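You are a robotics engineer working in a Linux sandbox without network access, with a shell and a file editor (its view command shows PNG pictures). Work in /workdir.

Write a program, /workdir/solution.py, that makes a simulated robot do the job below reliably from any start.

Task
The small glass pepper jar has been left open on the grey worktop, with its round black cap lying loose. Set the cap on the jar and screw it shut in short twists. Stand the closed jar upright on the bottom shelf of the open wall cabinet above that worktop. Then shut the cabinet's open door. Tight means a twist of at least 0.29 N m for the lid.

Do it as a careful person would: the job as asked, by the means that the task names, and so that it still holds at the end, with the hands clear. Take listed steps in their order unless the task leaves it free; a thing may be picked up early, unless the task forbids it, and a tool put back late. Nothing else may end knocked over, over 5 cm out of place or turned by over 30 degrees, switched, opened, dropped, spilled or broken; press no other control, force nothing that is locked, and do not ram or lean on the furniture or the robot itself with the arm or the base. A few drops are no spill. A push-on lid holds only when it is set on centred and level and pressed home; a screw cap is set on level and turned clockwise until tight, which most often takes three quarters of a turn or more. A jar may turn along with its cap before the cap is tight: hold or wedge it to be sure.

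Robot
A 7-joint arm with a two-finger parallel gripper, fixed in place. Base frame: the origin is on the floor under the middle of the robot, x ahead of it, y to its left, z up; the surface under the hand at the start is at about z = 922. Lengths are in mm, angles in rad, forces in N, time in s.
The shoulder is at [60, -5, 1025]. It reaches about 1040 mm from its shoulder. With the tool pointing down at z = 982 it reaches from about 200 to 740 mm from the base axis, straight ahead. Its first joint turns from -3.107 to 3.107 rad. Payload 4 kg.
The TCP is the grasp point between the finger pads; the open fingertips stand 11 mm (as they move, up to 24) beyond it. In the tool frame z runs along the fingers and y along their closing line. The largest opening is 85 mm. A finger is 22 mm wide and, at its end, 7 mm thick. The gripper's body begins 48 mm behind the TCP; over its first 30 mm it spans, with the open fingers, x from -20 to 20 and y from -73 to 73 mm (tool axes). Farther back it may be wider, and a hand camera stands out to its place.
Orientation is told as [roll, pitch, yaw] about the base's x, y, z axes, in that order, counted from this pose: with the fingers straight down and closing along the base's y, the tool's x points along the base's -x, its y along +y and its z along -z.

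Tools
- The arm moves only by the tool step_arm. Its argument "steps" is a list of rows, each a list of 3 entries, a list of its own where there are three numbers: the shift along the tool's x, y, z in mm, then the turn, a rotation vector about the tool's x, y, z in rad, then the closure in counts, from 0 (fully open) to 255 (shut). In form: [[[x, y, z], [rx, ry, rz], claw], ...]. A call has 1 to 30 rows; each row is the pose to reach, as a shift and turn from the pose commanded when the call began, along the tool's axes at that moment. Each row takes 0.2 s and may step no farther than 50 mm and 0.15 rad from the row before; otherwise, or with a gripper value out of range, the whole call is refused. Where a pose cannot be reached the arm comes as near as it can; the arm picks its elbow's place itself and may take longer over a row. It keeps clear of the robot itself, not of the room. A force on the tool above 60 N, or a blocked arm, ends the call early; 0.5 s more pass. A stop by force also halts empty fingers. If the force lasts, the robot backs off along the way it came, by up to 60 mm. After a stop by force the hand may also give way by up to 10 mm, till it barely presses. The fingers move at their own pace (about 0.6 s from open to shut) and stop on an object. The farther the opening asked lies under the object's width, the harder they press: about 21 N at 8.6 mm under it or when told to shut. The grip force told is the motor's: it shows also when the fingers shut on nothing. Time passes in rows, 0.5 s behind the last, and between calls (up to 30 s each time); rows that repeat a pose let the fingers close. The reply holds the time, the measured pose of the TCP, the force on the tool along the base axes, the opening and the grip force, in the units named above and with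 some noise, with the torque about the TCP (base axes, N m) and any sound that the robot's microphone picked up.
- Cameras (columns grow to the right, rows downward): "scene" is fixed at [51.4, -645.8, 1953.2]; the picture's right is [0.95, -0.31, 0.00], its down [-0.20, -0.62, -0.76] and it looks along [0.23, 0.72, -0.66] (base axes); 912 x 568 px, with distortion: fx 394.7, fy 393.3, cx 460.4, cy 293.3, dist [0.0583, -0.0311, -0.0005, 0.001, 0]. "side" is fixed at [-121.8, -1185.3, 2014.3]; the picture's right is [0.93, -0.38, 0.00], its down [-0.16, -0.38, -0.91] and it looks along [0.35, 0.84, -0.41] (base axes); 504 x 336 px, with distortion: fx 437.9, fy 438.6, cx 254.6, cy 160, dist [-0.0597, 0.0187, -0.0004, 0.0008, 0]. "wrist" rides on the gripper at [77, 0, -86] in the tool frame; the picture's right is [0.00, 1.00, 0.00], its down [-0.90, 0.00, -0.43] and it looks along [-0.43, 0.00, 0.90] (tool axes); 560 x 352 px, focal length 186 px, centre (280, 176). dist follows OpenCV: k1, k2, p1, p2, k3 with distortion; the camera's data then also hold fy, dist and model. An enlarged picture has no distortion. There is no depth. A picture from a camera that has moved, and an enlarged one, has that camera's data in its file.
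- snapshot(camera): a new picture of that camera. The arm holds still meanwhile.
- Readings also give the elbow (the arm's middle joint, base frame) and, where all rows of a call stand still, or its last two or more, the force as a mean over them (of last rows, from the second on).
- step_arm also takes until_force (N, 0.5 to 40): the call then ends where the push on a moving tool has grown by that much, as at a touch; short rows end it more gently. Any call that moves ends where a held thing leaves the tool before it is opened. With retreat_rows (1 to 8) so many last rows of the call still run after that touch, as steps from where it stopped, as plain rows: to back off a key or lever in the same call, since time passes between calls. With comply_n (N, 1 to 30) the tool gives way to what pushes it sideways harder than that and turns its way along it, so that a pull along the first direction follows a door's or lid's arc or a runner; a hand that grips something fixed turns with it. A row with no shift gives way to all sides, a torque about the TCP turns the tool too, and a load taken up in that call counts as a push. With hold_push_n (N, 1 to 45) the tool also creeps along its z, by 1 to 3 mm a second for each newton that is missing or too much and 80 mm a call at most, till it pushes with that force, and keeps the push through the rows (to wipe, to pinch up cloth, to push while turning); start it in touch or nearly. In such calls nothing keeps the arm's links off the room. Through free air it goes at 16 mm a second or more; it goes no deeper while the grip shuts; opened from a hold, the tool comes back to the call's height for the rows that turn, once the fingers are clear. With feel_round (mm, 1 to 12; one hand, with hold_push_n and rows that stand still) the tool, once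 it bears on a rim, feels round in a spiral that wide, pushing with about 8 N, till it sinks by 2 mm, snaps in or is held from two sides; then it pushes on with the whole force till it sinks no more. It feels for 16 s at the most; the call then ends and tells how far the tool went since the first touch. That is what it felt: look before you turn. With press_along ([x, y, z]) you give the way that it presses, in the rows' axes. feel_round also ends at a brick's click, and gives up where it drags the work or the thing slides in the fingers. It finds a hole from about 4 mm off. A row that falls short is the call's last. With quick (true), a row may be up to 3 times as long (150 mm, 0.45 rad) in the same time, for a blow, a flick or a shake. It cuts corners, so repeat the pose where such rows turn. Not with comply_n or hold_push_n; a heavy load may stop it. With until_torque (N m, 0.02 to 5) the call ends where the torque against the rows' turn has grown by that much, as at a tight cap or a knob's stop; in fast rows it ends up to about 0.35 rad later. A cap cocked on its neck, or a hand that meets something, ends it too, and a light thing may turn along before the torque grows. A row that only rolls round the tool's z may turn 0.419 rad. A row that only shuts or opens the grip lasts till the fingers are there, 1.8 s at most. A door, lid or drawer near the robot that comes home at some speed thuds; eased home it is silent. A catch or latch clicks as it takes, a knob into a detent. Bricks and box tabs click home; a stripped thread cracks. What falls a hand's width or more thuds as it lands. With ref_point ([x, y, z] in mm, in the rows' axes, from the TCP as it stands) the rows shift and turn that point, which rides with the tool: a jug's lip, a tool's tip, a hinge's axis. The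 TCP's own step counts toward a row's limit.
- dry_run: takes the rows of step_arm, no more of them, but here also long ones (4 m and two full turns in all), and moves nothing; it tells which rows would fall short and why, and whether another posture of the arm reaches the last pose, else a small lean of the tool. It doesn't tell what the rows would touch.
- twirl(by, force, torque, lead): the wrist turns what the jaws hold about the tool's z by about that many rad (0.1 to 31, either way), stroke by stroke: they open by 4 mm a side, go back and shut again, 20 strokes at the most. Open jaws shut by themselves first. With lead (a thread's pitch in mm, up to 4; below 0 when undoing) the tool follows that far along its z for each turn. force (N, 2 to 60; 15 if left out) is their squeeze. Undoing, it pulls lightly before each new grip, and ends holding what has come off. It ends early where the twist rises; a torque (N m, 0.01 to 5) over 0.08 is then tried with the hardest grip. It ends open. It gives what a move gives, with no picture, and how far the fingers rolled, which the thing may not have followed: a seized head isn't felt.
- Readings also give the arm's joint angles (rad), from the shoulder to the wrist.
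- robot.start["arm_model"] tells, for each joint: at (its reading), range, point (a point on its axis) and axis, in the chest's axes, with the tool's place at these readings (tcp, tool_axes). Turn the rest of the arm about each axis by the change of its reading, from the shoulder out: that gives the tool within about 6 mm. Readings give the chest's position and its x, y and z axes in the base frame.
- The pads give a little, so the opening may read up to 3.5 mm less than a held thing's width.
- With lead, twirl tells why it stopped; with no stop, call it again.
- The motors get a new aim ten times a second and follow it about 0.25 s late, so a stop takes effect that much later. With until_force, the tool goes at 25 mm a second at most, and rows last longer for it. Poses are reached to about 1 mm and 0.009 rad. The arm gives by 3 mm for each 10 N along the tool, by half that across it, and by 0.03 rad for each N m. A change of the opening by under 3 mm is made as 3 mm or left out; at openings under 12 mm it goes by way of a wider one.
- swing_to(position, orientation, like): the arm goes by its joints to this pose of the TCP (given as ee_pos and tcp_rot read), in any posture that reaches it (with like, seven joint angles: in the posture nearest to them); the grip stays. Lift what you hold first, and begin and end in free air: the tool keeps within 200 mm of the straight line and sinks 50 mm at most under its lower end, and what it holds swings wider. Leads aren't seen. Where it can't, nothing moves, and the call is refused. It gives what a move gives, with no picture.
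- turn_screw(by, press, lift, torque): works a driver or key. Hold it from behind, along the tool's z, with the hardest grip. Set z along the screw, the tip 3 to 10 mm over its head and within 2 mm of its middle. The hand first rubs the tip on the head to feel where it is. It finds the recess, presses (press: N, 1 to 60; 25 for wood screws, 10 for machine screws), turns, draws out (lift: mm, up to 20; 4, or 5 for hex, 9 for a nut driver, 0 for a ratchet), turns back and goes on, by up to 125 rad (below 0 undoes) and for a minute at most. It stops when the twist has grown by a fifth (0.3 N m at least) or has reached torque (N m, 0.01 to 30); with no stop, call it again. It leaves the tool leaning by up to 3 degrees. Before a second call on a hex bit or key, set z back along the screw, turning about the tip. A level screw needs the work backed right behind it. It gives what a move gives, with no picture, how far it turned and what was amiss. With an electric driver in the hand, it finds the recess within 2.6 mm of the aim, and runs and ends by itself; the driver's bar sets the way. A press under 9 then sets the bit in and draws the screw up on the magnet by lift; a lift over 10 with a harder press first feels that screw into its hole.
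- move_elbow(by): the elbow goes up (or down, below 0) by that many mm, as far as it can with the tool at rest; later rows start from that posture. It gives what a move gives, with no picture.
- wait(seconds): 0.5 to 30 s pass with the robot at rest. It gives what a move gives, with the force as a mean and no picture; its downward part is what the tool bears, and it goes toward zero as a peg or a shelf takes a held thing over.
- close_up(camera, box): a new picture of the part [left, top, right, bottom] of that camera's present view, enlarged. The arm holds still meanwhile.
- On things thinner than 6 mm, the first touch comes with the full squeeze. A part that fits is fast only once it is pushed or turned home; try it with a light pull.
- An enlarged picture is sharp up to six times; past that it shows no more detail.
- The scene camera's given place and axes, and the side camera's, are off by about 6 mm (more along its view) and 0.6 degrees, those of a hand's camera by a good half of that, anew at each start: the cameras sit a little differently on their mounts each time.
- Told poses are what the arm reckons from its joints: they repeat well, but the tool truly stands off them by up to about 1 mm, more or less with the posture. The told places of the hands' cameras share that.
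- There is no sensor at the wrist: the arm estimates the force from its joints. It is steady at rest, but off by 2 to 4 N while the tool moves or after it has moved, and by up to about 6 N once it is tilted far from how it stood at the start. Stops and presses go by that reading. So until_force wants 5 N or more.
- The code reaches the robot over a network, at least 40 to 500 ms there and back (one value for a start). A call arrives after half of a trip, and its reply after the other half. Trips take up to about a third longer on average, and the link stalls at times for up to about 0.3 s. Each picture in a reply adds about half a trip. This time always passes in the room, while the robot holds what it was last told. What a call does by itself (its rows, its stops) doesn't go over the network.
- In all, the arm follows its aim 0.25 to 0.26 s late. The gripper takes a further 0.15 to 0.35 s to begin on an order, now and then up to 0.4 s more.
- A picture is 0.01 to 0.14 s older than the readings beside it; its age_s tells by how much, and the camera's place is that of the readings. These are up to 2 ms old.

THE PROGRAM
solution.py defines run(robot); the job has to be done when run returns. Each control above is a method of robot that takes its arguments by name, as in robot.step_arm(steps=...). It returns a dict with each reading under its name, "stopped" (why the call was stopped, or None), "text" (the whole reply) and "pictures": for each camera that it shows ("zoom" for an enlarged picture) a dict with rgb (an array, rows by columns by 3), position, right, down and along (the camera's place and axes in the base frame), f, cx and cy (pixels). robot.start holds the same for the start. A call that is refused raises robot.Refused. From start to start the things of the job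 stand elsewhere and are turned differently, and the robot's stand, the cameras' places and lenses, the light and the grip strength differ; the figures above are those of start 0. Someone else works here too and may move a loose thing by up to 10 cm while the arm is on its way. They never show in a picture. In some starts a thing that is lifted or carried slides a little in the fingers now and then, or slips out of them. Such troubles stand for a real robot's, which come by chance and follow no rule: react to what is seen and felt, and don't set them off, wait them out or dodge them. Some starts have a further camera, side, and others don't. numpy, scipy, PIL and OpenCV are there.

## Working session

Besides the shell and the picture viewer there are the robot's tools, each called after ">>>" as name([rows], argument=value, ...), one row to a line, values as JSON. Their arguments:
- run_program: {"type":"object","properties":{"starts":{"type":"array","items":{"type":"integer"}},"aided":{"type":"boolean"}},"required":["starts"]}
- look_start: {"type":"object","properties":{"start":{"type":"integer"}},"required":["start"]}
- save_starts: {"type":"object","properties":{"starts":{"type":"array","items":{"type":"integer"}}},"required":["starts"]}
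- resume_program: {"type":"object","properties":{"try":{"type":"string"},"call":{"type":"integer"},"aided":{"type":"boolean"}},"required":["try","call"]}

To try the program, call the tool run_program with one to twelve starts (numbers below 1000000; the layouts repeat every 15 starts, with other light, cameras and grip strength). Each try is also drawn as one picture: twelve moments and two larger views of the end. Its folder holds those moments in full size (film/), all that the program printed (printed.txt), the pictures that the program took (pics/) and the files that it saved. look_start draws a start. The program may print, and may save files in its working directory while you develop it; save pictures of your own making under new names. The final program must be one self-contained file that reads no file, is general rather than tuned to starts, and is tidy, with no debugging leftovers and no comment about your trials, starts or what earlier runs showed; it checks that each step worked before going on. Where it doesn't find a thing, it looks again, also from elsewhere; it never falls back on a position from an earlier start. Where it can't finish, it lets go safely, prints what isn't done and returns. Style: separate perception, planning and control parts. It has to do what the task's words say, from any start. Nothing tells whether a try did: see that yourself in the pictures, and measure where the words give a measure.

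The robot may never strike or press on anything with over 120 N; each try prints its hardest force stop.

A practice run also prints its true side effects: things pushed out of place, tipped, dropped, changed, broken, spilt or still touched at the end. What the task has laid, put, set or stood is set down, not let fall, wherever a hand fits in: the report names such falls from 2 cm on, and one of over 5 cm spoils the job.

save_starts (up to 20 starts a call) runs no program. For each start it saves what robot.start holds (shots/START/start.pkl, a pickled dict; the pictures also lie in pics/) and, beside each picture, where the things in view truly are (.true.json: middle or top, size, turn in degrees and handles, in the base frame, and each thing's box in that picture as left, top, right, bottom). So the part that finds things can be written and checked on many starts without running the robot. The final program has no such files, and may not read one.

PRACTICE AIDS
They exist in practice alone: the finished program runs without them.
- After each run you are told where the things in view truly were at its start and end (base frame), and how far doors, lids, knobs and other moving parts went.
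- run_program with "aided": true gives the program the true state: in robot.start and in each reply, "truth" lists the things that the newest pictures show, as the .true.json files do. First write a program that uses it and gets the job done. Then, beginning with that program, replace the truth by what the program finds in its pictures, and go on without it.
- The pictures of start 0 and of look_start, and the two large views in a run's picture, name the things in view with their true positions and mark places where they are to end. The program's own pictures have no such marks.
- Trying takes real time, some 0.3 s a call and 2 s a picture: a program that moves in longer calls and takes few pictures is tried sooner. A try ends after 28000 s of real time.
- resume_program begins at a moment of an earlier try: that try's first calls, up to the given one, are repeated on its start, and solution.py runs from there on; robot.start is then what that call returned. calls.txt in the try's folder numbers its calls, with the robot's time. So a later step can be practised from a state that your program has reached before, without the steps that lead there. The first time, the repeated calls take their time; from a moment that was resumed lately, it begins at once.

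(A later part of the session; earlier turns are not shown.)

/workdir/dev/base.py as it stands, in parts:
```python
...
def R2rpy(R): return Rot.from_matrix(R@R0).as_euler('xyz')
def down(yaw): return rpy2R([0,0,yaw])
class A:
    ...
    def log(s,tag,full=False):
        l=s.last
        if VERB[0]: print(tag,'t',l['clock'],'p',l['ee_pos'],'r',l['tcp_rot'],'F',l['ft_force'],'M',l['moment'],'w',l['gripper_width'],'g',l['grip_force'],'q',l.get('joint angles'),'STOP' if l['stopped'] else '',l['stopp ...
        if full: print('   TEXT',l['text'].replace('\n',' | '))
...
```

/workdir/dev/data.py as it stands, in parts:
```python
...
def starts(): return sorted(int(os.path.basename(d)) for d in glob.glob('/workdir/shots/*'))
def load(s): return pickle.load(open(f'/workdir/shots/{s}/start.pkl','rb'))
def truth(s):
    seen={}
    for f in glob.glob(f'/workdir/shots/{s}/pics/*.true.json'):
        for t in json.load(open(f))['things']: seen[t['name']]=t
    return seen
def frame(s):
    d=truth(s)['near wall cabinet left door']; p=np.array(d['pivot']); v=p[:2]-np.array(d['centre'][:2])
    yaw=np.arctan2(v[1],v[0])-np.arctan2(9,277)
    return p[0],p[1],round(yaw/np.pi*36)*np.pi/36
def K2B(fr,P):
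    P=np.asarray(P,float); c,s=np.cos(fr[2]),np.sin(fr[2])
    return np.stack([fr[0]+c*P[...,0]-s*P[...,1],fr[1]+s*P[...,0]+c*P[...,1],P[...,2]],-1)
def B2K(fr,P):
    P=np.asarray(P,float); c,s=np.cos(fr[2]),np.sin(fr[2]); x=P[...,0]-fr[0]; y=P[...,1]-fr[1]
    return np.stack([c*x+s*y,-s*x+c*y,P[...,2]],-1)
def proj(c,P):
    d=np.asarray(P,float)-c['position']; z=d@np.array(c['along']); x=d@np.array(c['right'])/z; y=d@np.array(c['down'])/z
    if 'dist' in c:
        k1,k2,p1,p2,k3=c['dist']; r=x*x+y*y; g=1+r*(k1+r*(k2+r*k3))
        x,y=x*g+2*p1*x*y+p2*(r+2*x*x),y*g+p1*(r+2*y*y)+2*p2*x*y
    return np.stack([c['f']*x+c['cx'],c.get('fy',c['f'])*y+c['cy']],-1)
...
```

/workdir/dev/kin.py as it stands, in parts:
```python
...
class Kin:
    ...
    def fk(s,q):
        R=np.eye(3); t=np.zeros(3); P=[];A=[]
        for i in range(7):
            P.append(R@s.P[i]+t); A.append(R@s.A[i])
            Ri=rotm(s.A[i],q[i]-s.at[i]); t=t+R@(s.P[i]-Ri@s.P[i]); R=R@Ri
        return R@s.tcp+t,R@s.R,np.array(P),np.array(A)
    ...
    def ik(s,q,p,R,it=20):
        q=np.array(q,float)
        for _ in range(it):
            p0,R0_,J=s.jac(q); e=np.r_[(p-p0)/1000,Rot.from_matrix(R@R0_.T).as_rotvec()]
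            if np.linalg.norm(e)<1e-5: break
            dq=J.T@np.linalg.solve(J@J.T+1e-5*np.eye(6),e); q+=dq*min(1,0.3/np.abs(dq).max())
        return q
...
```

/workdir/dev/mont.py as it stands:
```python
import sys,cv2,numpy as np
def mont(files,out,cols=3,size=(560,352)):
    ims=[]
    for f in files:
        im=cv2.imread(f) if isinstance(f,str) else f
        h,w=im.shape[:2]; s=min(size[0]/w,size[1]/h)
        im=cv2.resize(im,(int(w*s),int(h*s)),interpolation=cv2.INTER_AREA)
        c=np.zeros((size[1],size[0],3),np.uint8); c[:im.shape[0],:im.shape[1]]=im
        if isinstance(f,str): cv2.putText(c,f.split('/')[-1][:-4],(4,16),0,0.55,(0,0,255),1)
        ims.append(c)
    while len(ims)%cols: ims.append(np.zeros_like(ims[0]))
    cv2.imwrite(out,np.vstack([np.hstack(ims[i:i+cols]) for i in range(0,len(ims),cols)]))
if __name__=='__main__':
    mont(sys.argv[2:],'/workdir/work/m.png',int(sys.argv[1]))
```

View /workdir/shots/0/pics/000_scene.png

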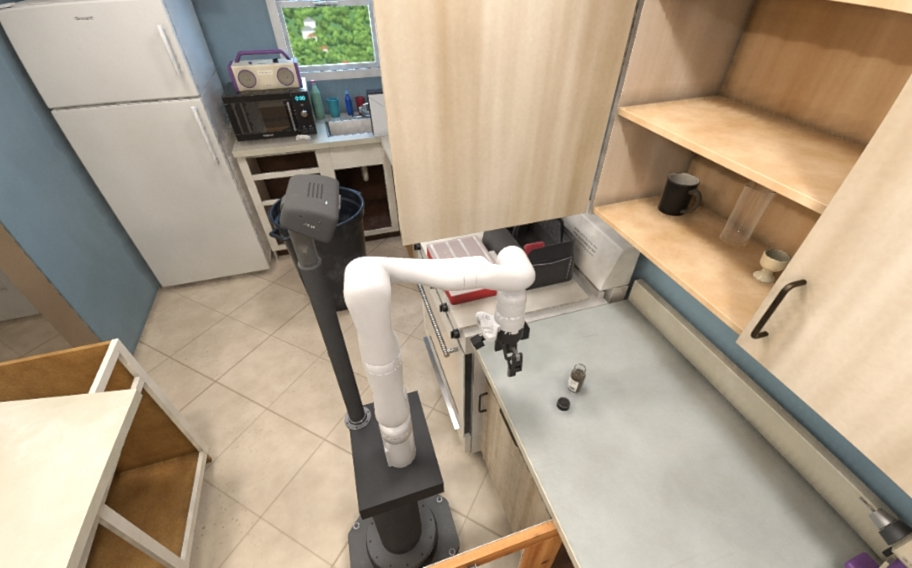

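```bash
cd /workdir; python3 dev/mont.py 3 shots/{0,1,2,3,4,5,6,8,12}/pics/000_wrist.png; python3 - <<'E'
import sys; sys.path.insert(0,'dev')
from data import *
for s in starts():
    d=load(s); fr=frame(s); t=truth(s)
    print(s,s%15,np.round(fr,2),'tcp',d['ee_pos'],'q',np.round(d['joint angles'],2).tolist(),'jarK',np.round(B2K(fr,t['spice jar']['centre']))[:2] if 'spice jar' in t else None,list(d['pictures']))
E
```

```text
0 0 [725. 246.   0.] tcp [371.8, -37.4, 1129.1] q [-0.06, -0.0, 0.07, 1.6, 0.0, 1.55, -3.02] jarK [-110. -300.] ['scene', 'wrist', 'side']
1 1 [775. 196.   0.] tcp [491.1, 73.2, 1129.6] q [-0.4, 0.43, -0.94, 1.21, 0.35, 1.66, 2.67] jarK [ -66. -634.] ['scene', 'wrist', 'side']
2 2 [675. 296.   0.] tcp [370.7, -49.8, 1129.2] q [1.7, -0.5, 1.22, 1.62, 0.47, 1.69, 2.68] jarK [  18. -545.] ['scene', 'wrist', 'side']
3 3 [ 757.   -339.     -0.79] tcp [490.2, 82.6, 1129.4] q [-2.26, -0.78, -1.36, 1.21, -0.84, 1.97, -2.56] jarK [ -45. -305.] ['scene', 'wrist', 'side']
4 4 [ 7.93e+02 -2.33e+02 -7.90e-01] tcp [371.0, -48.3, 1129.3] q [-2.14, -0.52, -1.22, 1.57, -0.49, 1.74, -2.27] jarK [   9. -323.] ['scene', 'wrist', 'side']
5 5 [725. 246.   0.] tcp [491.8, -85.0, 1129.4] q [-0.01, 0.3, 0.28, 1.24, -0.08, 1.61, -2.87] jarK [  -8. -474.] ['scene', 'wrist', 'side']
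6 6 [775. 196.   0.] tcp [489.0, -97.2, 1129.4] q [-0.03, 0.3, 0.29, 1.23, -0.09, 1.61, -2.84] jarK [  25. -402.] ['scene', 'wrist', 'side']
7 7 [725. 246.   0.] tcp [491.1, -84.6, 1129.7] q [-0.0, 0.3, 0.28, 1.24, -0.08, 1.61, -2.87] jarK [-147. -445.] ['scene', 'wrist', 'side']
8 8 [725. 346.   0.] tcp [373.5, 3.7, 1129.7] q [-1.93, -0.47, -1.26, 1.57, -0.45, 1.71, -2.5] jarK [ -36. -393.] ['scene', 'wrist', 'side']
9 9 [725. 246.   0.] tcp [370.7, -50.6, 1129.2] q [1.7, -0.5, 1.22, 1.62, 0.47, 1.69, 2.68] jarK [  62. -404.] ['scene', 'wrist', 'side']
10 10 [725. 246.   0.] tcp [486.4, -108.9, 1129.4] q [0.05, 0.31, 0.46, 1.24, -0.14, 1.62, -2.76] jarK [-135. -561.] ['scene', 'wrist', 'side']
11 11 [725. 246.   0.] tcp [370.3, -53.2, 1129.1] q [1.69, -0.51, 1.21, 1.62, 0.48, 1.7, 2.68] jarK [ -74. -401.] ['scene', 'wrist', 'side']
12 12 [ 7.93e+02 -2.33e+02 -7.90e-01] tcp [492.8, -77.1, 1129.2] q [0.07, 0.31, 0.37, 1.24, -0.11, 1.62, -2.86] jarK [  51. -372.] ['scene', 'wrist', 'side']
13 13 [725. 246.   0.] tcp [484.9, -114.8, 1129.1] q [0.03, 0.31, 0.44, 1.24, -0.13, 1.62, -2.75] jarK [ -98. -601.] ['scene', 'wrist', 'side']
14 14 [725. 246.   0.] tcp [488.2, -102.3, 1129.3] q [0.06, 0.31, 0.45, 1.24, -0.13, 1.62, -2.78] jarK [-144. -528.] ['scene', 'wrist', 'side']
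15 0 [725. 246.   0.] tcp [372.2, -37.4, 1129.5] q [-0.06, -0.0, 0.07, 1.59, -0.0, 1.55, -3.01] jarK [-110. -300.] ['scene', 'wrist', 'side']
16 1 [775. 196.   0.] tcp [492.0, 73.1, 1129.7] q [-0.4, 0.43, -0.95, 1.21, 0.35, 1.66, 2.67] jarK [ -66. -634.] ['scene', 'wrist', 'side']
17 2 [675. 296.   0.] tcp [370.8, -49.8, 1129.2] q [1.7, -0.5, 1.22, 1.62, 0.47, 1.69, 2.68] jarK [  18. -545.] ['scene', 'wrist', 'side']
18 3 [ 757.   -339.     -0.79] tcp [489.9, 82.8, 1129.4] q [-2.26, -0.78, -1.36, 1.21, -0.84, 1.97, -2.57] jarK [ -45. -305.] ['scene', 'wrist', 'side']
19 4 [ 7.93e+02 -2.33e+02 -7.90e-01] tcp [370.7, -48.0, 1129.4] q [-2.14, -0.52, -1.22, 1.57, -0.49, 1.74, -2.27] jarK [   9. -323.] ['scene', 'wrist', 'side']
20 5 [725. 246.   0.] tcp [491.6, -84.6, 1129.3] q [-0.01, 0.3, 0.28, 1.24, -0.08, 1.61, -2.87] jarK [  -8. -474.] ['scene', 'wrist', 'side']
21 6 [775. 196.   0.] tcp [488.7, -96.6, 1129.7] q [-0.03, 0.3, 0.28, 1.24, -0.09, 1.62, -2.84] jarK [  25. -402.] ['scene', 'wrist', 'side']
22 7 [725. 246.   0.] tcp [491.7, -84.4, 1129.1] q [-0.0, 0.3, 0.28, 1.24, -0.08, 1.61, -2.87] jarK [-147. -445.] ['scene', 'wrist', 'side']
23 8 [725. 346.   0.] tcp [373.9, 3.9, 1129.3] q [-1.93, -0.47, -1.26, 1.57, -0.45, 1.71, -2.5] jarK [ -36. -393.] ['scene', 'wrist', 'side']
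24 9 [725. 246.   0.] tcp [370.5, -50.4, 1128.9] q [1.7, -0.5, 1.22, 1.62, 0.47, 1.7, 2.68] jarK [  62. -404.] ['scene', 'wrist', 'side']
25 10 [725. 246.   0.] tcp [486.5, -108.7, 1129.2] q [0.05, 0.31, 0.46, 1.24, -0.14, 1.62, -2.76] jarK [-135. -561.] ['scene', 'wrist', 'side']
26 11 [725. 246.   0.] tcp [370.5, -53.1, 1129.0] q [1.69, -0.51, 1.21, 1.62, 0.48, 1.7, 2.68] jarK [ -74. -401.] ['scene', 'wrist', 'side']
27 12 [ 7.93e+02 -2.33e+02 -7.90e-01] tcp [493.1, -77.2, 1129.3] q [0.07, 0.31, 0.37, 1.24, -0.11, 1.62, -2.86] jarK [  51. -372.] ['scene', 'wrist', 'side']
28 13 [725. 246.   0.] tcp [484.9, -114.8, 1129.3] q [0.03, 0.31, 0.44, 1.24, -0.13, 1.62, -2.75] jarK [ -98. -601.] ['scene', 'wrist', 'side']
29 14 [725. 246.   0.] tcp [488.0, -102.6, 1129.1] q [0.06, 0.31, 0.45, 1.24, -0.13, 1.62, -2.78] jarK [-144. -528.] ['scene', 'wrist', 'side']
1000 10 [725. 246.   0.] tcp [486.6, -109.0, 1129.3] q [0.05, 0.31, 0.46, 1.24, -0.14, 1.62, -2.76] jarK [-135. -561.] ['scene', 'wrist', 'side']
2001 6 [775. 196.   0.] tcp [489.1, -96.8, 1129.3] q [-0.03, 0.3, 0.29, 1.24, -0.09, 1.61, -2.84] jarK [  25. -402.] ['scene', 'wrist', 'side']
3002 2 [675. 296.   0.] tcp [371.4, -49.6, 1129.7] q [1.7, -0.5, 1.22, 1.62, 0.47, 1.69, 2.68] jarK [  18. -545.] ['scene', 'wrist', 'side']
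4003 13 [725. 246.   0.] tcp [485.2, -115.1, 1129.2] q [0.03, 0.31, 0.45, 1.24, -0.13, 1.62, -2.75] jarK [ -98. -601.] ['scene', 'wrist', 'side']
5004 9 [725. 246.   0.] tcp [370.9, -50.3, 1129.0] q [1.7, -0.5, 1.22, 1.62, 0.47, 1.69, 2.68] jarK [  62. -404.] ['scene', 'wrist', 'side']
```

View /workdir/work/m.png

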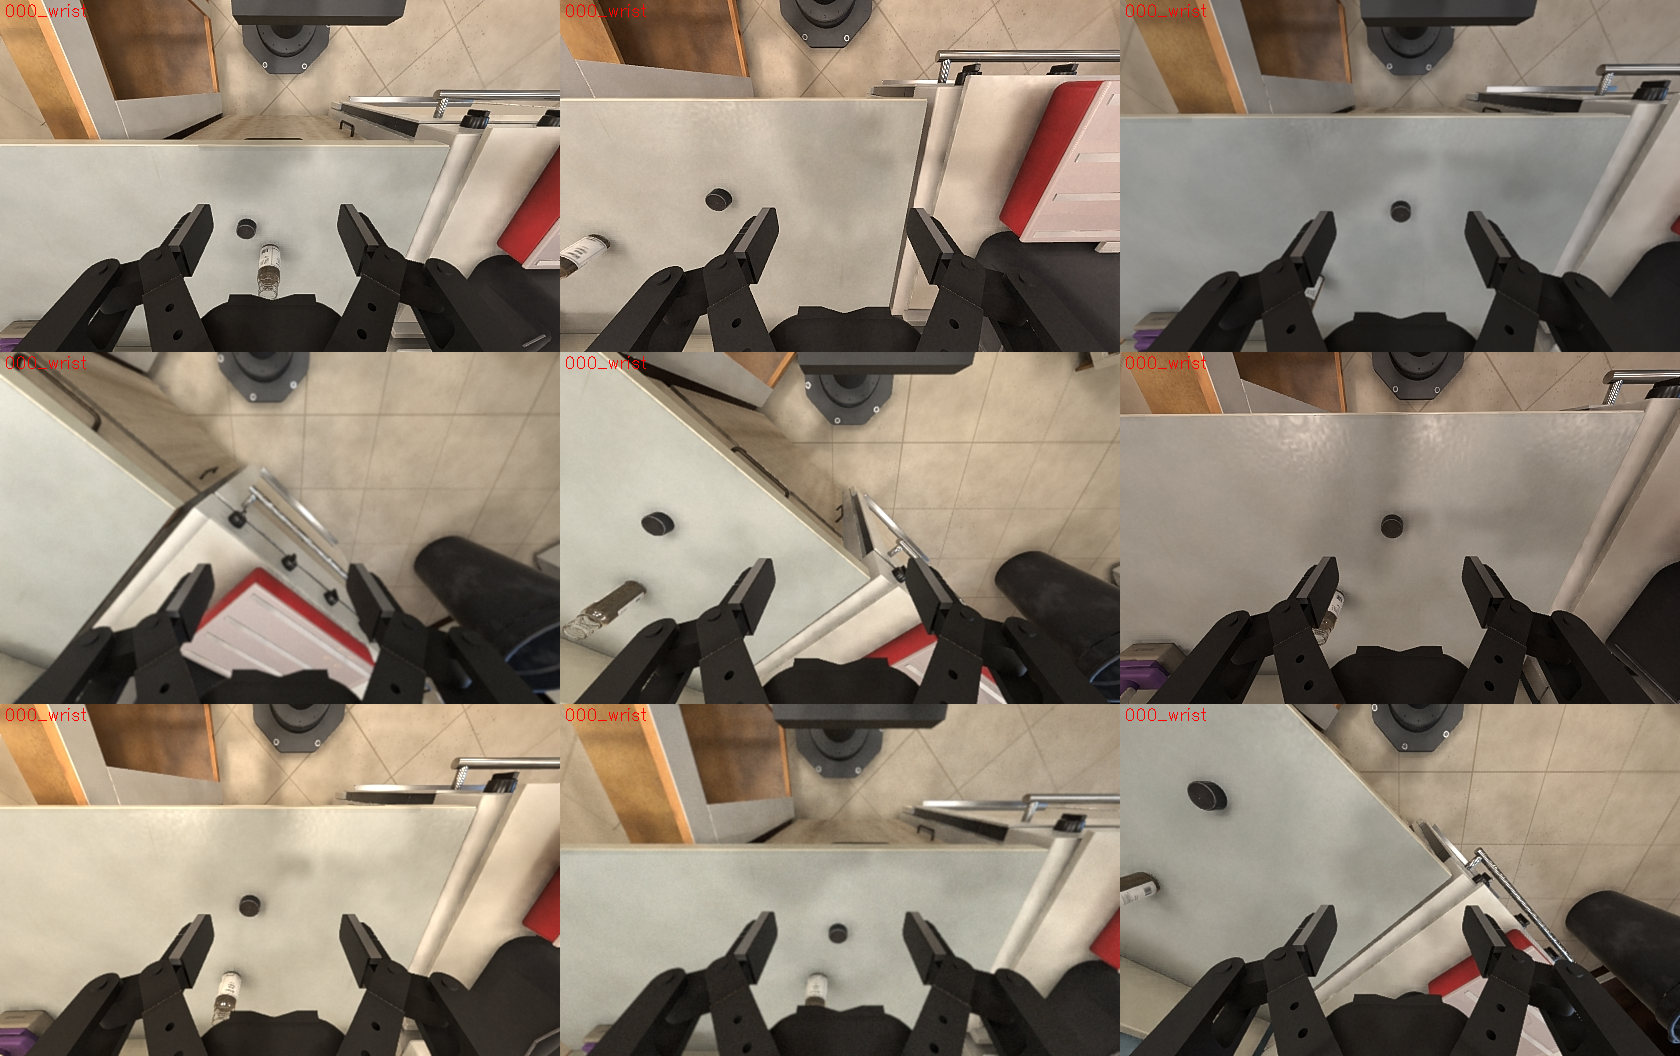

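```bash
cd /workdir; cat > dev/e9.py <<'E'
def swing(a,k,q,tag):
    p,R,_,_=k.fk(q); t0=a.last['clock']
    try:
        a.last=a.r.swing_to(position=list(map(float,p)),orientation=list(map(float,R2rpy(R))),like=list(map(float,q)))
    except a.r.Refused as e:
        print(tag,'REFUSED',e); return
    print(tag,'want',np.round(q,2),np.round(p,1),'dt',round(a.last['clock']-t0,2)); a.log('   ',True)
def run(robot):
    a=A(robot); k=Kin(robot.start); a.log('start')
    q=k.ik([0,0.1,0,1.6,0,1.4,0],np.array([400,-60,1150.]),down(np.pi))
    swing(a,k,q,'nominal')
    q2=q+np.array([-0.3,0.05,0.3,0,0.2,0,0.3]); swing(a,k,q2,'small')
    q3=k.ik(q2+np.array([-0.8,0.3,-0.5,0,0.2,0,0.3]),*k.fk(q2)[:2]); swing(a,k,q3,'null')
    swing(a,k,q,'back')
    q4=np.array([-0.3,0.3,0,2.2,0,-0.9,0]); print(k.fk(q4)[0]); q4=k.ik(q4,np.array([640,-200,1100.]),k.fk(q4)[1]); swing(a,k,q4,'side')
    r=robot.dry_run(steps=[[[0,0,-300],[0,0,0],0]]); print(r)
    a.last=robot.move_elbow(by=-100); a.log('elbow',True)
E
cat dev/base.py dev/kin.py dev/e9.py > solution.py; python3 - <<'E'
import sys; sys.path.insert(0,'/workdir/dev')
from data import *
from kin import *
k=Kin(load(2)); print(load(2)['arm_model'])
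print(k.fk(np.array([-0.3,0.3,0,2.2,0,-0.9,0]))[:3])
E
```

```text
{'at': [1.69437, -0.49864, 1.21789, 1.61844, 0.46914, 1.69297, 2.68275], 'range': [[-3.05433, 3.05433], [-2.19911, 2.19911], [-3.05433, 3.05433], [0.03491, 2.53073], [-3.05433, 3.05433], [-2.04204, 2.04204], [-3.05433, 3.05433]], 'point': [[60.0, 0.0, -128.4], [65.3, 0.7, 0.0], [84.1, -98.4, 184.8], [93.6, -193.3, 372.4], [276.3, -96.8, 400.9], [370.5, -50.2, 414.0], [370.6, -49.9, 246.5]], 'axis': [[0.0, 0.0, 1.0], [-0.9924, -0.1233, 0.0], [-0.059, 0.4746, -0.8782], [-0.4447, 0.7752, 0.4488], [-0.8899, -0.4391, -0.1233], [-0.4425, 0.8968, 0.0001], [-0.0012, -0.0007, 1.0]], 'slides': [False, False, False, False, False, False, False], 'tcp': [370.8, -49.8, 104.5], 'tool_axes': [[-1.0, 0.0005, -0.0012], [0.0005, 1.0, 0.0007], [0.0012, 0.0007, -1.0]]}
(array([ 654.33259532, -182.56501596, 1165.87394955]), array([[ 2.78957475e-02, -2.95414805e-01,  9.54961738e-01],
       [-8.66737008e-03, -9.55369086e-01, -2.95287632e-01],
       [ 9.99573261e-01, -3.97375784e-05, -2.92112043e-02]]), array([[ 5.99000000e+01, -1.00000000e-01,  8.96400000e+02],
       [ 5.83597272e+01, -5.21933197e+00,  1.02480000e+03],
       [ 1.15843994e+02, -2.97377598e+01,  1.22584650e+03],
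       [ 1.77051681e+02, -4.19712808e+01,  1.42682904e+03],
       [ 2.98088458e+02, -7.27418850e+01,  1.25977498e+03],
       [ 3.58711299e+02, -9.13723250e+01,  1.17495406e+03],
       [ 5.18728883e+02, -1.40633749e+02,  1.17005151e+03]]))
```

>>> run_program(starts=[2], aided=true)

```text
start 2: the program ran to its end; ended at 30 s after 7 calls; force stops 0; side effects: none; picture: runs/012_start2/film.png
truly, at the start (base frame, mm): spice jar middle [693.0, -249.0, 972.0], turned -29.0 degrees; near wall cabinet left door middle [398.0, 287.0, 1748.0], turned to 90.0 degrees (shut 0.0, open 100.0); lid middle [500.0, -50.0, 931.0], turned 0.0 degrees; near base cabinet drawer middle [562.0, 2.0, 772.0], slid to 0.0 (shut 0.0, open 360.0)
truly, at the end (base frame, mm): spice jar middle [693.0, -249.0, 972.0], turned -29.0 degrees; near wall cabinet left door middle [398.0, 287.0, 1748.0], turned to 90.0 degrees (shut 0.0, open 100.0); lid middle [500.0, -50.0, 931.0], turned 0.0 degrees; near base cabinet drawer middle [562.0, 2.0, 772.0], slid to 0.0 (shut 0.0, open 360.0); impact driver chuck middle [862.0, -566.0, 1120.0], turned to 0.0 degrees (shut 0.0, open 360.0)
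truly, parts that move: near wall cabinet left door turns from 0 (shut) to 100 (open) degrees: 90 at the start, 90 to 90 on the way, 90 at the end; near base cabinet drawer slides from 0 (shut) to 360 (open) mm: 0 at the start, 0 to 0 on the way, 0 at the end; impact driver chuck turns from 0 (shut) to 360 (open) degrees: 0 at the start, 0 to 0 on the way, 0 at the end
99.8] r [0.01, 1.538, 2.852] F [-1.3, 0.6, -0.7] M [0.26, 0.25, -0.29] w 85.3 g 0.1 q [-0.358, 0.461, 0.016, 2.297, 0.08, -1.155, -0.037]  
   TEXT clock: 25.8 | ee_pos: [640.5, -200.3, 1099.8] | tcp_rot: [0.01, 1.538, 2.852] | ft_force: [-1.3, 0.6, -0.7] | moment: [0.26, 0.25, -0.29] | gripper_width: 85.3 | grip_force: 0.1 | joint angles: [-0.358, 0.461, 0.016, 2.297, 0.08, -1.155, -0.037] | elbow: [234.0, -71.2, 1401.9] | chest position: [-0.1, -0.1, 1024.8] | chest axes: [[1.0, 0.0, 0.0], [0.0, 1.0, 0.0], [0.0, 0.0, 1.0]]
{'stopped': None, 'text': 'would fall short: row 1 (row 1: joint 4 at its end (1 is at the shoulder); short by 219.0 mm and 0.0 rad; no clear posture reaches the last pose from here; it does with the tool turned by [0.157, 0.506, 0.0] rad about the base axes)', 'would fall short': 'row 1 (row 1: joint 4 at its end (1 is at the shoulder); short by 219.0 mm and 0.0 rad; no clear posture reaches the last pose from here; it does with the tool turned by [0.157, 0.506, 0.0] rad about the base axes)', 'truth': [{'name': 'spice jar', 'centre': [693.0, -249.0, 972.0], 'size': [43.0, 43.0, 100.0], 'yaw': -29.0, 'tilt': 0, 'foot_top_z': [922.0, 1022.0]}, {'name': 'near wall cabinet left door', 'centre': [398.0, 287.0, 1748.0], 'handles': [[158.0, 328.0, 1488.0]], 'moves': 'turns', 'axis': [0.0, 0.0, -1.0], 'pivot': [675.0, 296.0, 1368.0], 'now': 90.0, 'shut_open': [0.0, 100.0]}, {'name': 'lid', 'centre':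 [500.0, -50.0, 931.0], 'size': [39.0, 39.0, 18.0], 'yaw': 0.0, 'tilt': 0, 'foot_top_z': [922.0, 940.0]}, {'name': 'near base cabinet drawer', 'centre': [562.0, 2.0, 772.0], 'handles': [[355.0, 3.0, 794.0]], 'moves': 'slides', 'axis': [-1.0, 0.0, 0.0], 'now': 0.0, 'shut_open': [0.0, 360.0]}, {'name': 'impact driver chuck', 'centre': [862.0, -566.0, 1120.0], 'moves': 'turns', 'axis': [-0.03, 1.0, 0.0], 'pivot': [863.0, -580.0, 1120.0], 'now': 0.0, 'shut_open': [0.0, 360.0]}], 'pictures': {}}
elbow t 29.8 p [640.4, -200.3, 1100.0] r [0.014, 1.537, 2.855] F [-4.1, 0.4, -0.6] M [0.26, 0.14, 0.02] w 85.3 g 0.0 q [-1.155, 0.86, -1.199, 2.271, -0.159, -1.206, 0.846]  
   TEXT clock: 29.8 | ee_pos: [640.4, -200.3, 1100.0] | tcp_rot: [0.014, 1.537, 2.855] | ft_force: [-4.1, 0.4, -0.6] | moment: [0.26, 0.14, 0.02] | gripper_width: 85.3 | grip_force: 0.0 | joint angles: [-1.155, 0.86, -1.199, 2.271, -0.159, -1.206, 0.846] | elbow: [178.1, -292.0, 1304.1] | chest position: [-0.1, -0.1, 1024.8] | chest axes: [[1.0, 0.0, 0.0], [0.0, 1.0, 0.0], [0.0, 0.0, 1.0]]
```

```bash
cd /workdir; cat runs/012_start2/printed.txt | cut -c1-420 | grep -v TEXT; cat runs/012_start2/calls.txt | cut -c1-200; ls runs/012_start2 runs/012_start2/*/
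```

```text
start t 0.0 p [370.7, -49.8, 1129.2] r [0.0, -0.001, 0.0] F [0.0, 0.0, 0.0] M [0.0, 0.0, 0.0] w 85.3 g 0.1 q [1.695, -0.499, 1.218, 1.618, 0.469, 1.693, 2.683]  
nominal want [-0.11  0.07  0.08  1.45 -0.01  1.62  0.18] [ 400.  -60. 1150.] dt 8.2
    t 8.2 p [399.4, -59.9, 1149.9] r [0.0, 0.0, 3.142] F [-1.6, 1.8, 0.9] M [-0.41, -0.18, -0.07] w 85.3 g 0.1 q [-0.01, 0.07, 0.185, 1.454, -0.014, 1.62, 0.195]  
small want [-0.41  0.12  0.38  1.45  0.19  1.62  0.48] [ 273.7 -286.6 1143.4] dt 2.2
    t 10.4 p [272.8, -287.0, 1143.3] r [0.19, -0.145, 2.822] F [-0.1, 1.2, -0.8] M [-0.13, 0.13, -0.03] w 85.3 g 0.1 q [-0.351, 0.124, 0.452, 1.452, 0.183, 1.616, 0.501]  
null want [-0.96  0.14 -0.27  1.43  0.27  1.64  0.39] [ 273.7 -286.6 1143.4] dt 2.9
    t 13.3 p [273.7, -286.8, 1143.3] r [0.194, -0.146, 2.822] F [0.9, 0.0, -0.6] M [0.01, 0.23, -0.17] w 85.3 g 0.1 q [-0.976, 0.138, -0.291, 1.433, 0.274, 1.641, 0.391]  
back want [-0.11  0.07  0.08  1.45 -0.01  1.62  0.18] [ 400.  -60. 1150.] dt 3.3
    t 16.6 p [400.1, -59.9, 1150.0] r [0.003, -0.005, 3.138] F [-1.9, -0.9, -0.6] M [0.17, -0.19, -0.03] w 85.3 g 0.1 q [-0.152, 0.077, 0.024, 1.445, 0.002, 1.623, 0.173]  
[ 654.33259532 -182.56501596 1165.87394955]
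side want [-0.35  0.46  0.02  2.3   0.08 -1.16 -0.04] [ 640. -200. 1100.] dt 9.2
    t 25.8 p [640.5, -200.3, 1099.8] r [0.01, 1.538, 2.852] F [-1.3, 0.6, -0.7] M [0.26, 0.25, -0.29] w 85.3 g 0.1 q [-0.358, 0.461, 0.016, 2.297, 0.08, -1.155, -0.037]  
{'stopped': None, 'text': 'would fall short: row 1 (row 1: joint 4 at its end (1 is at the shoulder); short by 219.0 mm and 0.0 rad; no clear posture reaches the last pose from here; it does with the tool turned by [0.157, 0.506, 0.0] rad about the base axes)', 'would fall short': 'row 1 (row 1: joint 4 at its end (1 is at the shoulder); short by 219.0 mm and 0.0 rad; no clear posture reaches the last pose from here;
elbow t 29.8 p [640.4, -200.3, 1100.0] r [0.014, 1.537, 2.855] F [-4.1, 0.4, -0.6] M [0.26, 0.14, 0.02] w 85.3 g 0.0 q [-1.155, 0.86, -1.199, 2.271, -0.159, -1.206, 0.846]  
1 8.2 s swing_to
2 10.4 s swing_to
3 13.3 s swing_to
4 16.6 s swing_to
5 25.8 s swing_to
6 26.3 s dry_run
7 29.8 s move_elbow
runs/012_start2:
calls.txt
film
film.png
pics
printed.txt
solution.py

runs/012_start2/film/:
00_0s.png
01_0s.png
02_8s.png
03_8s.png
04_8s.png
05_13s.png
06_13s.png
07_26s.png
08_26s.png
09_26s.png
10_30s.png
11_30s.png

runs/012_start2/pics/:
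000_scene.json
000_scene.png
000_side.json
000_side.png
000_wrist.json
000_wrist.png
```

View /workdir/runs/012_start2/film.png

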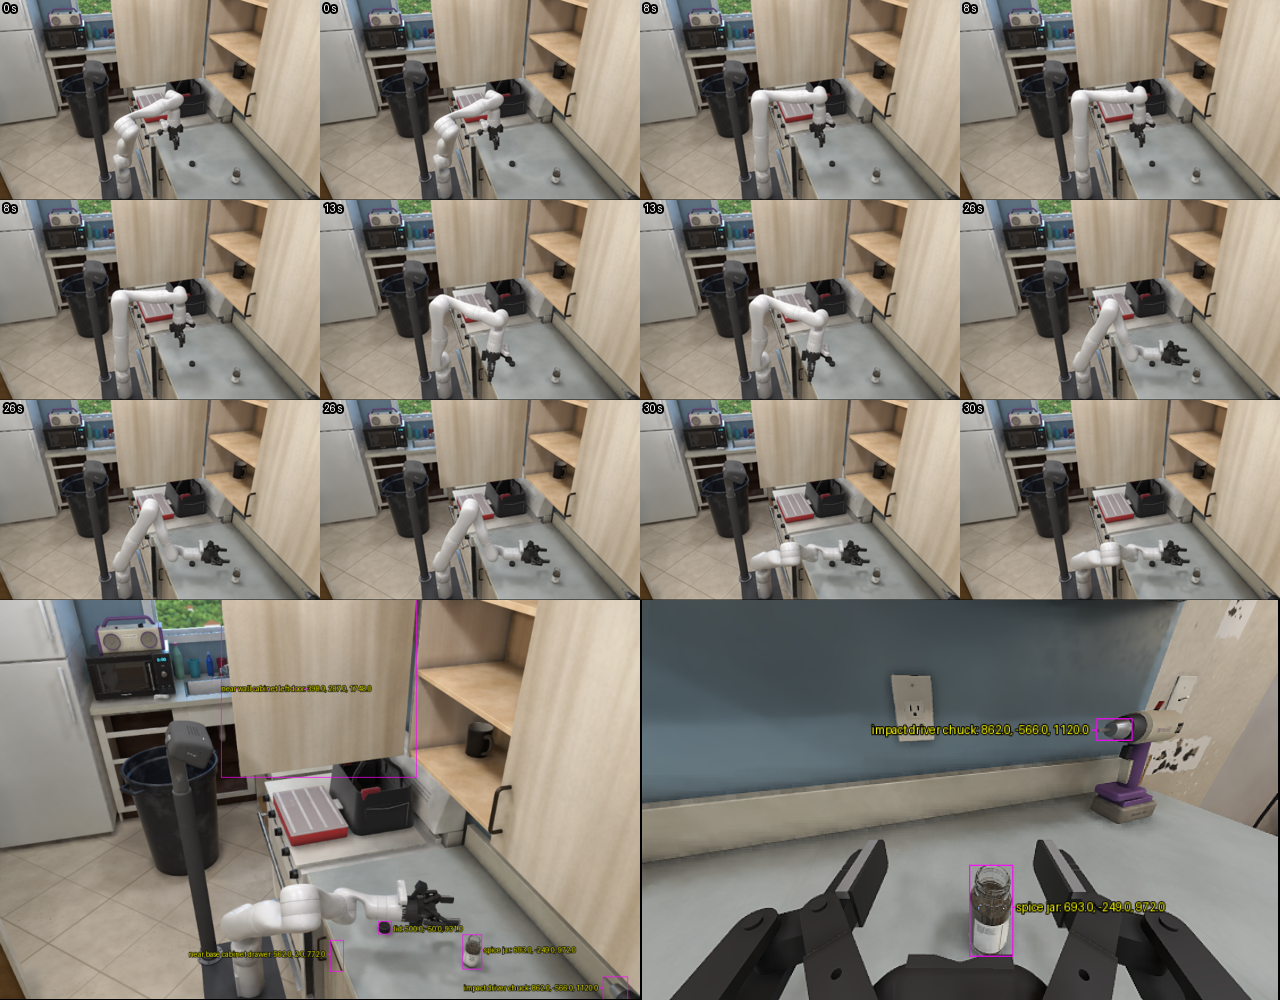

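```bash
cd /workdir; python3 - <<'E'
import sys; sys.path.insert(0,'dev')
from data import *; from mont import mont
L=[]
for s in starts():
    d=load(s); fr=frame(s)
    for n in ('scene','side'):
        p=B2K(fr,d['pictures'][n]['position'])
        if p[1]>-100: print(s,n,np.round(p)); L.append(f'shots/{s}/pics/000_{n}.png')
mont(L[:9],'work/m.png',3,(600,380))
E
```

```text
4 side [-907.  113. 2209.]
8 side [-1080.   358.  1724.]
12 side [-1938.  1239.  1902.]
15 side [-302. 1056. 1836.]
23 scene [-964.  266. 2047.]
26 side [-206.  770. 1573.]
```

View /workdir/work/m.png

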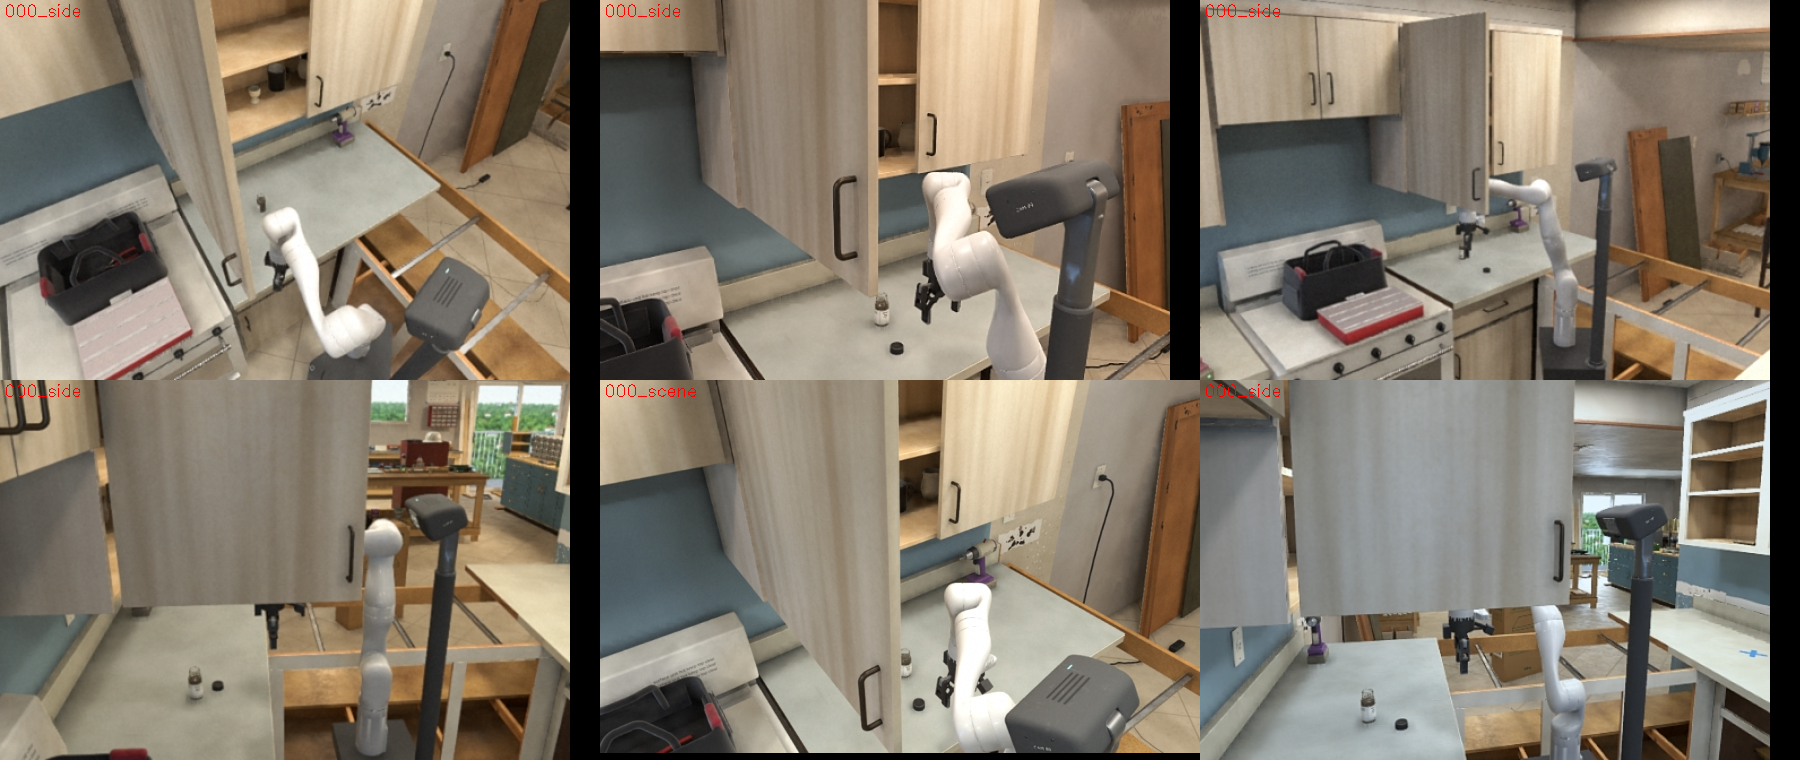

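```bash
cd /workdir; python3 - <<'E'
import sys; sys.path.insert(0,'dev')
from data import *; from mont import mont; import cv2
L=[]
for s in starts()[:30]:
    d=load(s); fr=frame(s)
    c=d['pictures']['scene']
    if s==23: c=d['pictures']['side']
    P=K2B(fr,[[x,y,z] for x in (20,300) for y in (0,-556) for z in (1382,1560)]); uv=proj(c,P)
    im=c['rgb'][...,::-1].copy()
    for x in (40,100,160):
        a=proj(c,K2B(fr,[[x,-20,1382],[x,-540,1382]])).astype(int); cv2.line(im,tuple(a[0]),tuple(a[1]),(0,255,0),1)
    x0,y0=np.maximum(uv.min(0),0).astype(int); x1,y1=uv.max(0).astype(int)
    cr=im[y0:y1,x0:x1]
    if cr.size==0: cr=np.zeros((50,50,3),np.uint8)
    cr=cv2.resize(cr,None,fx=2,fy=2); cv2.putText(cr,str(s),(4,30),0,1,(0,0,255),2); L.append(cr)
mont([L[i+j] for k in range(0,15,5) for j in (0,15) for i in range(k,k+5)],'work/m.png',5,(340,230))
E
```

```text
(no output)
```

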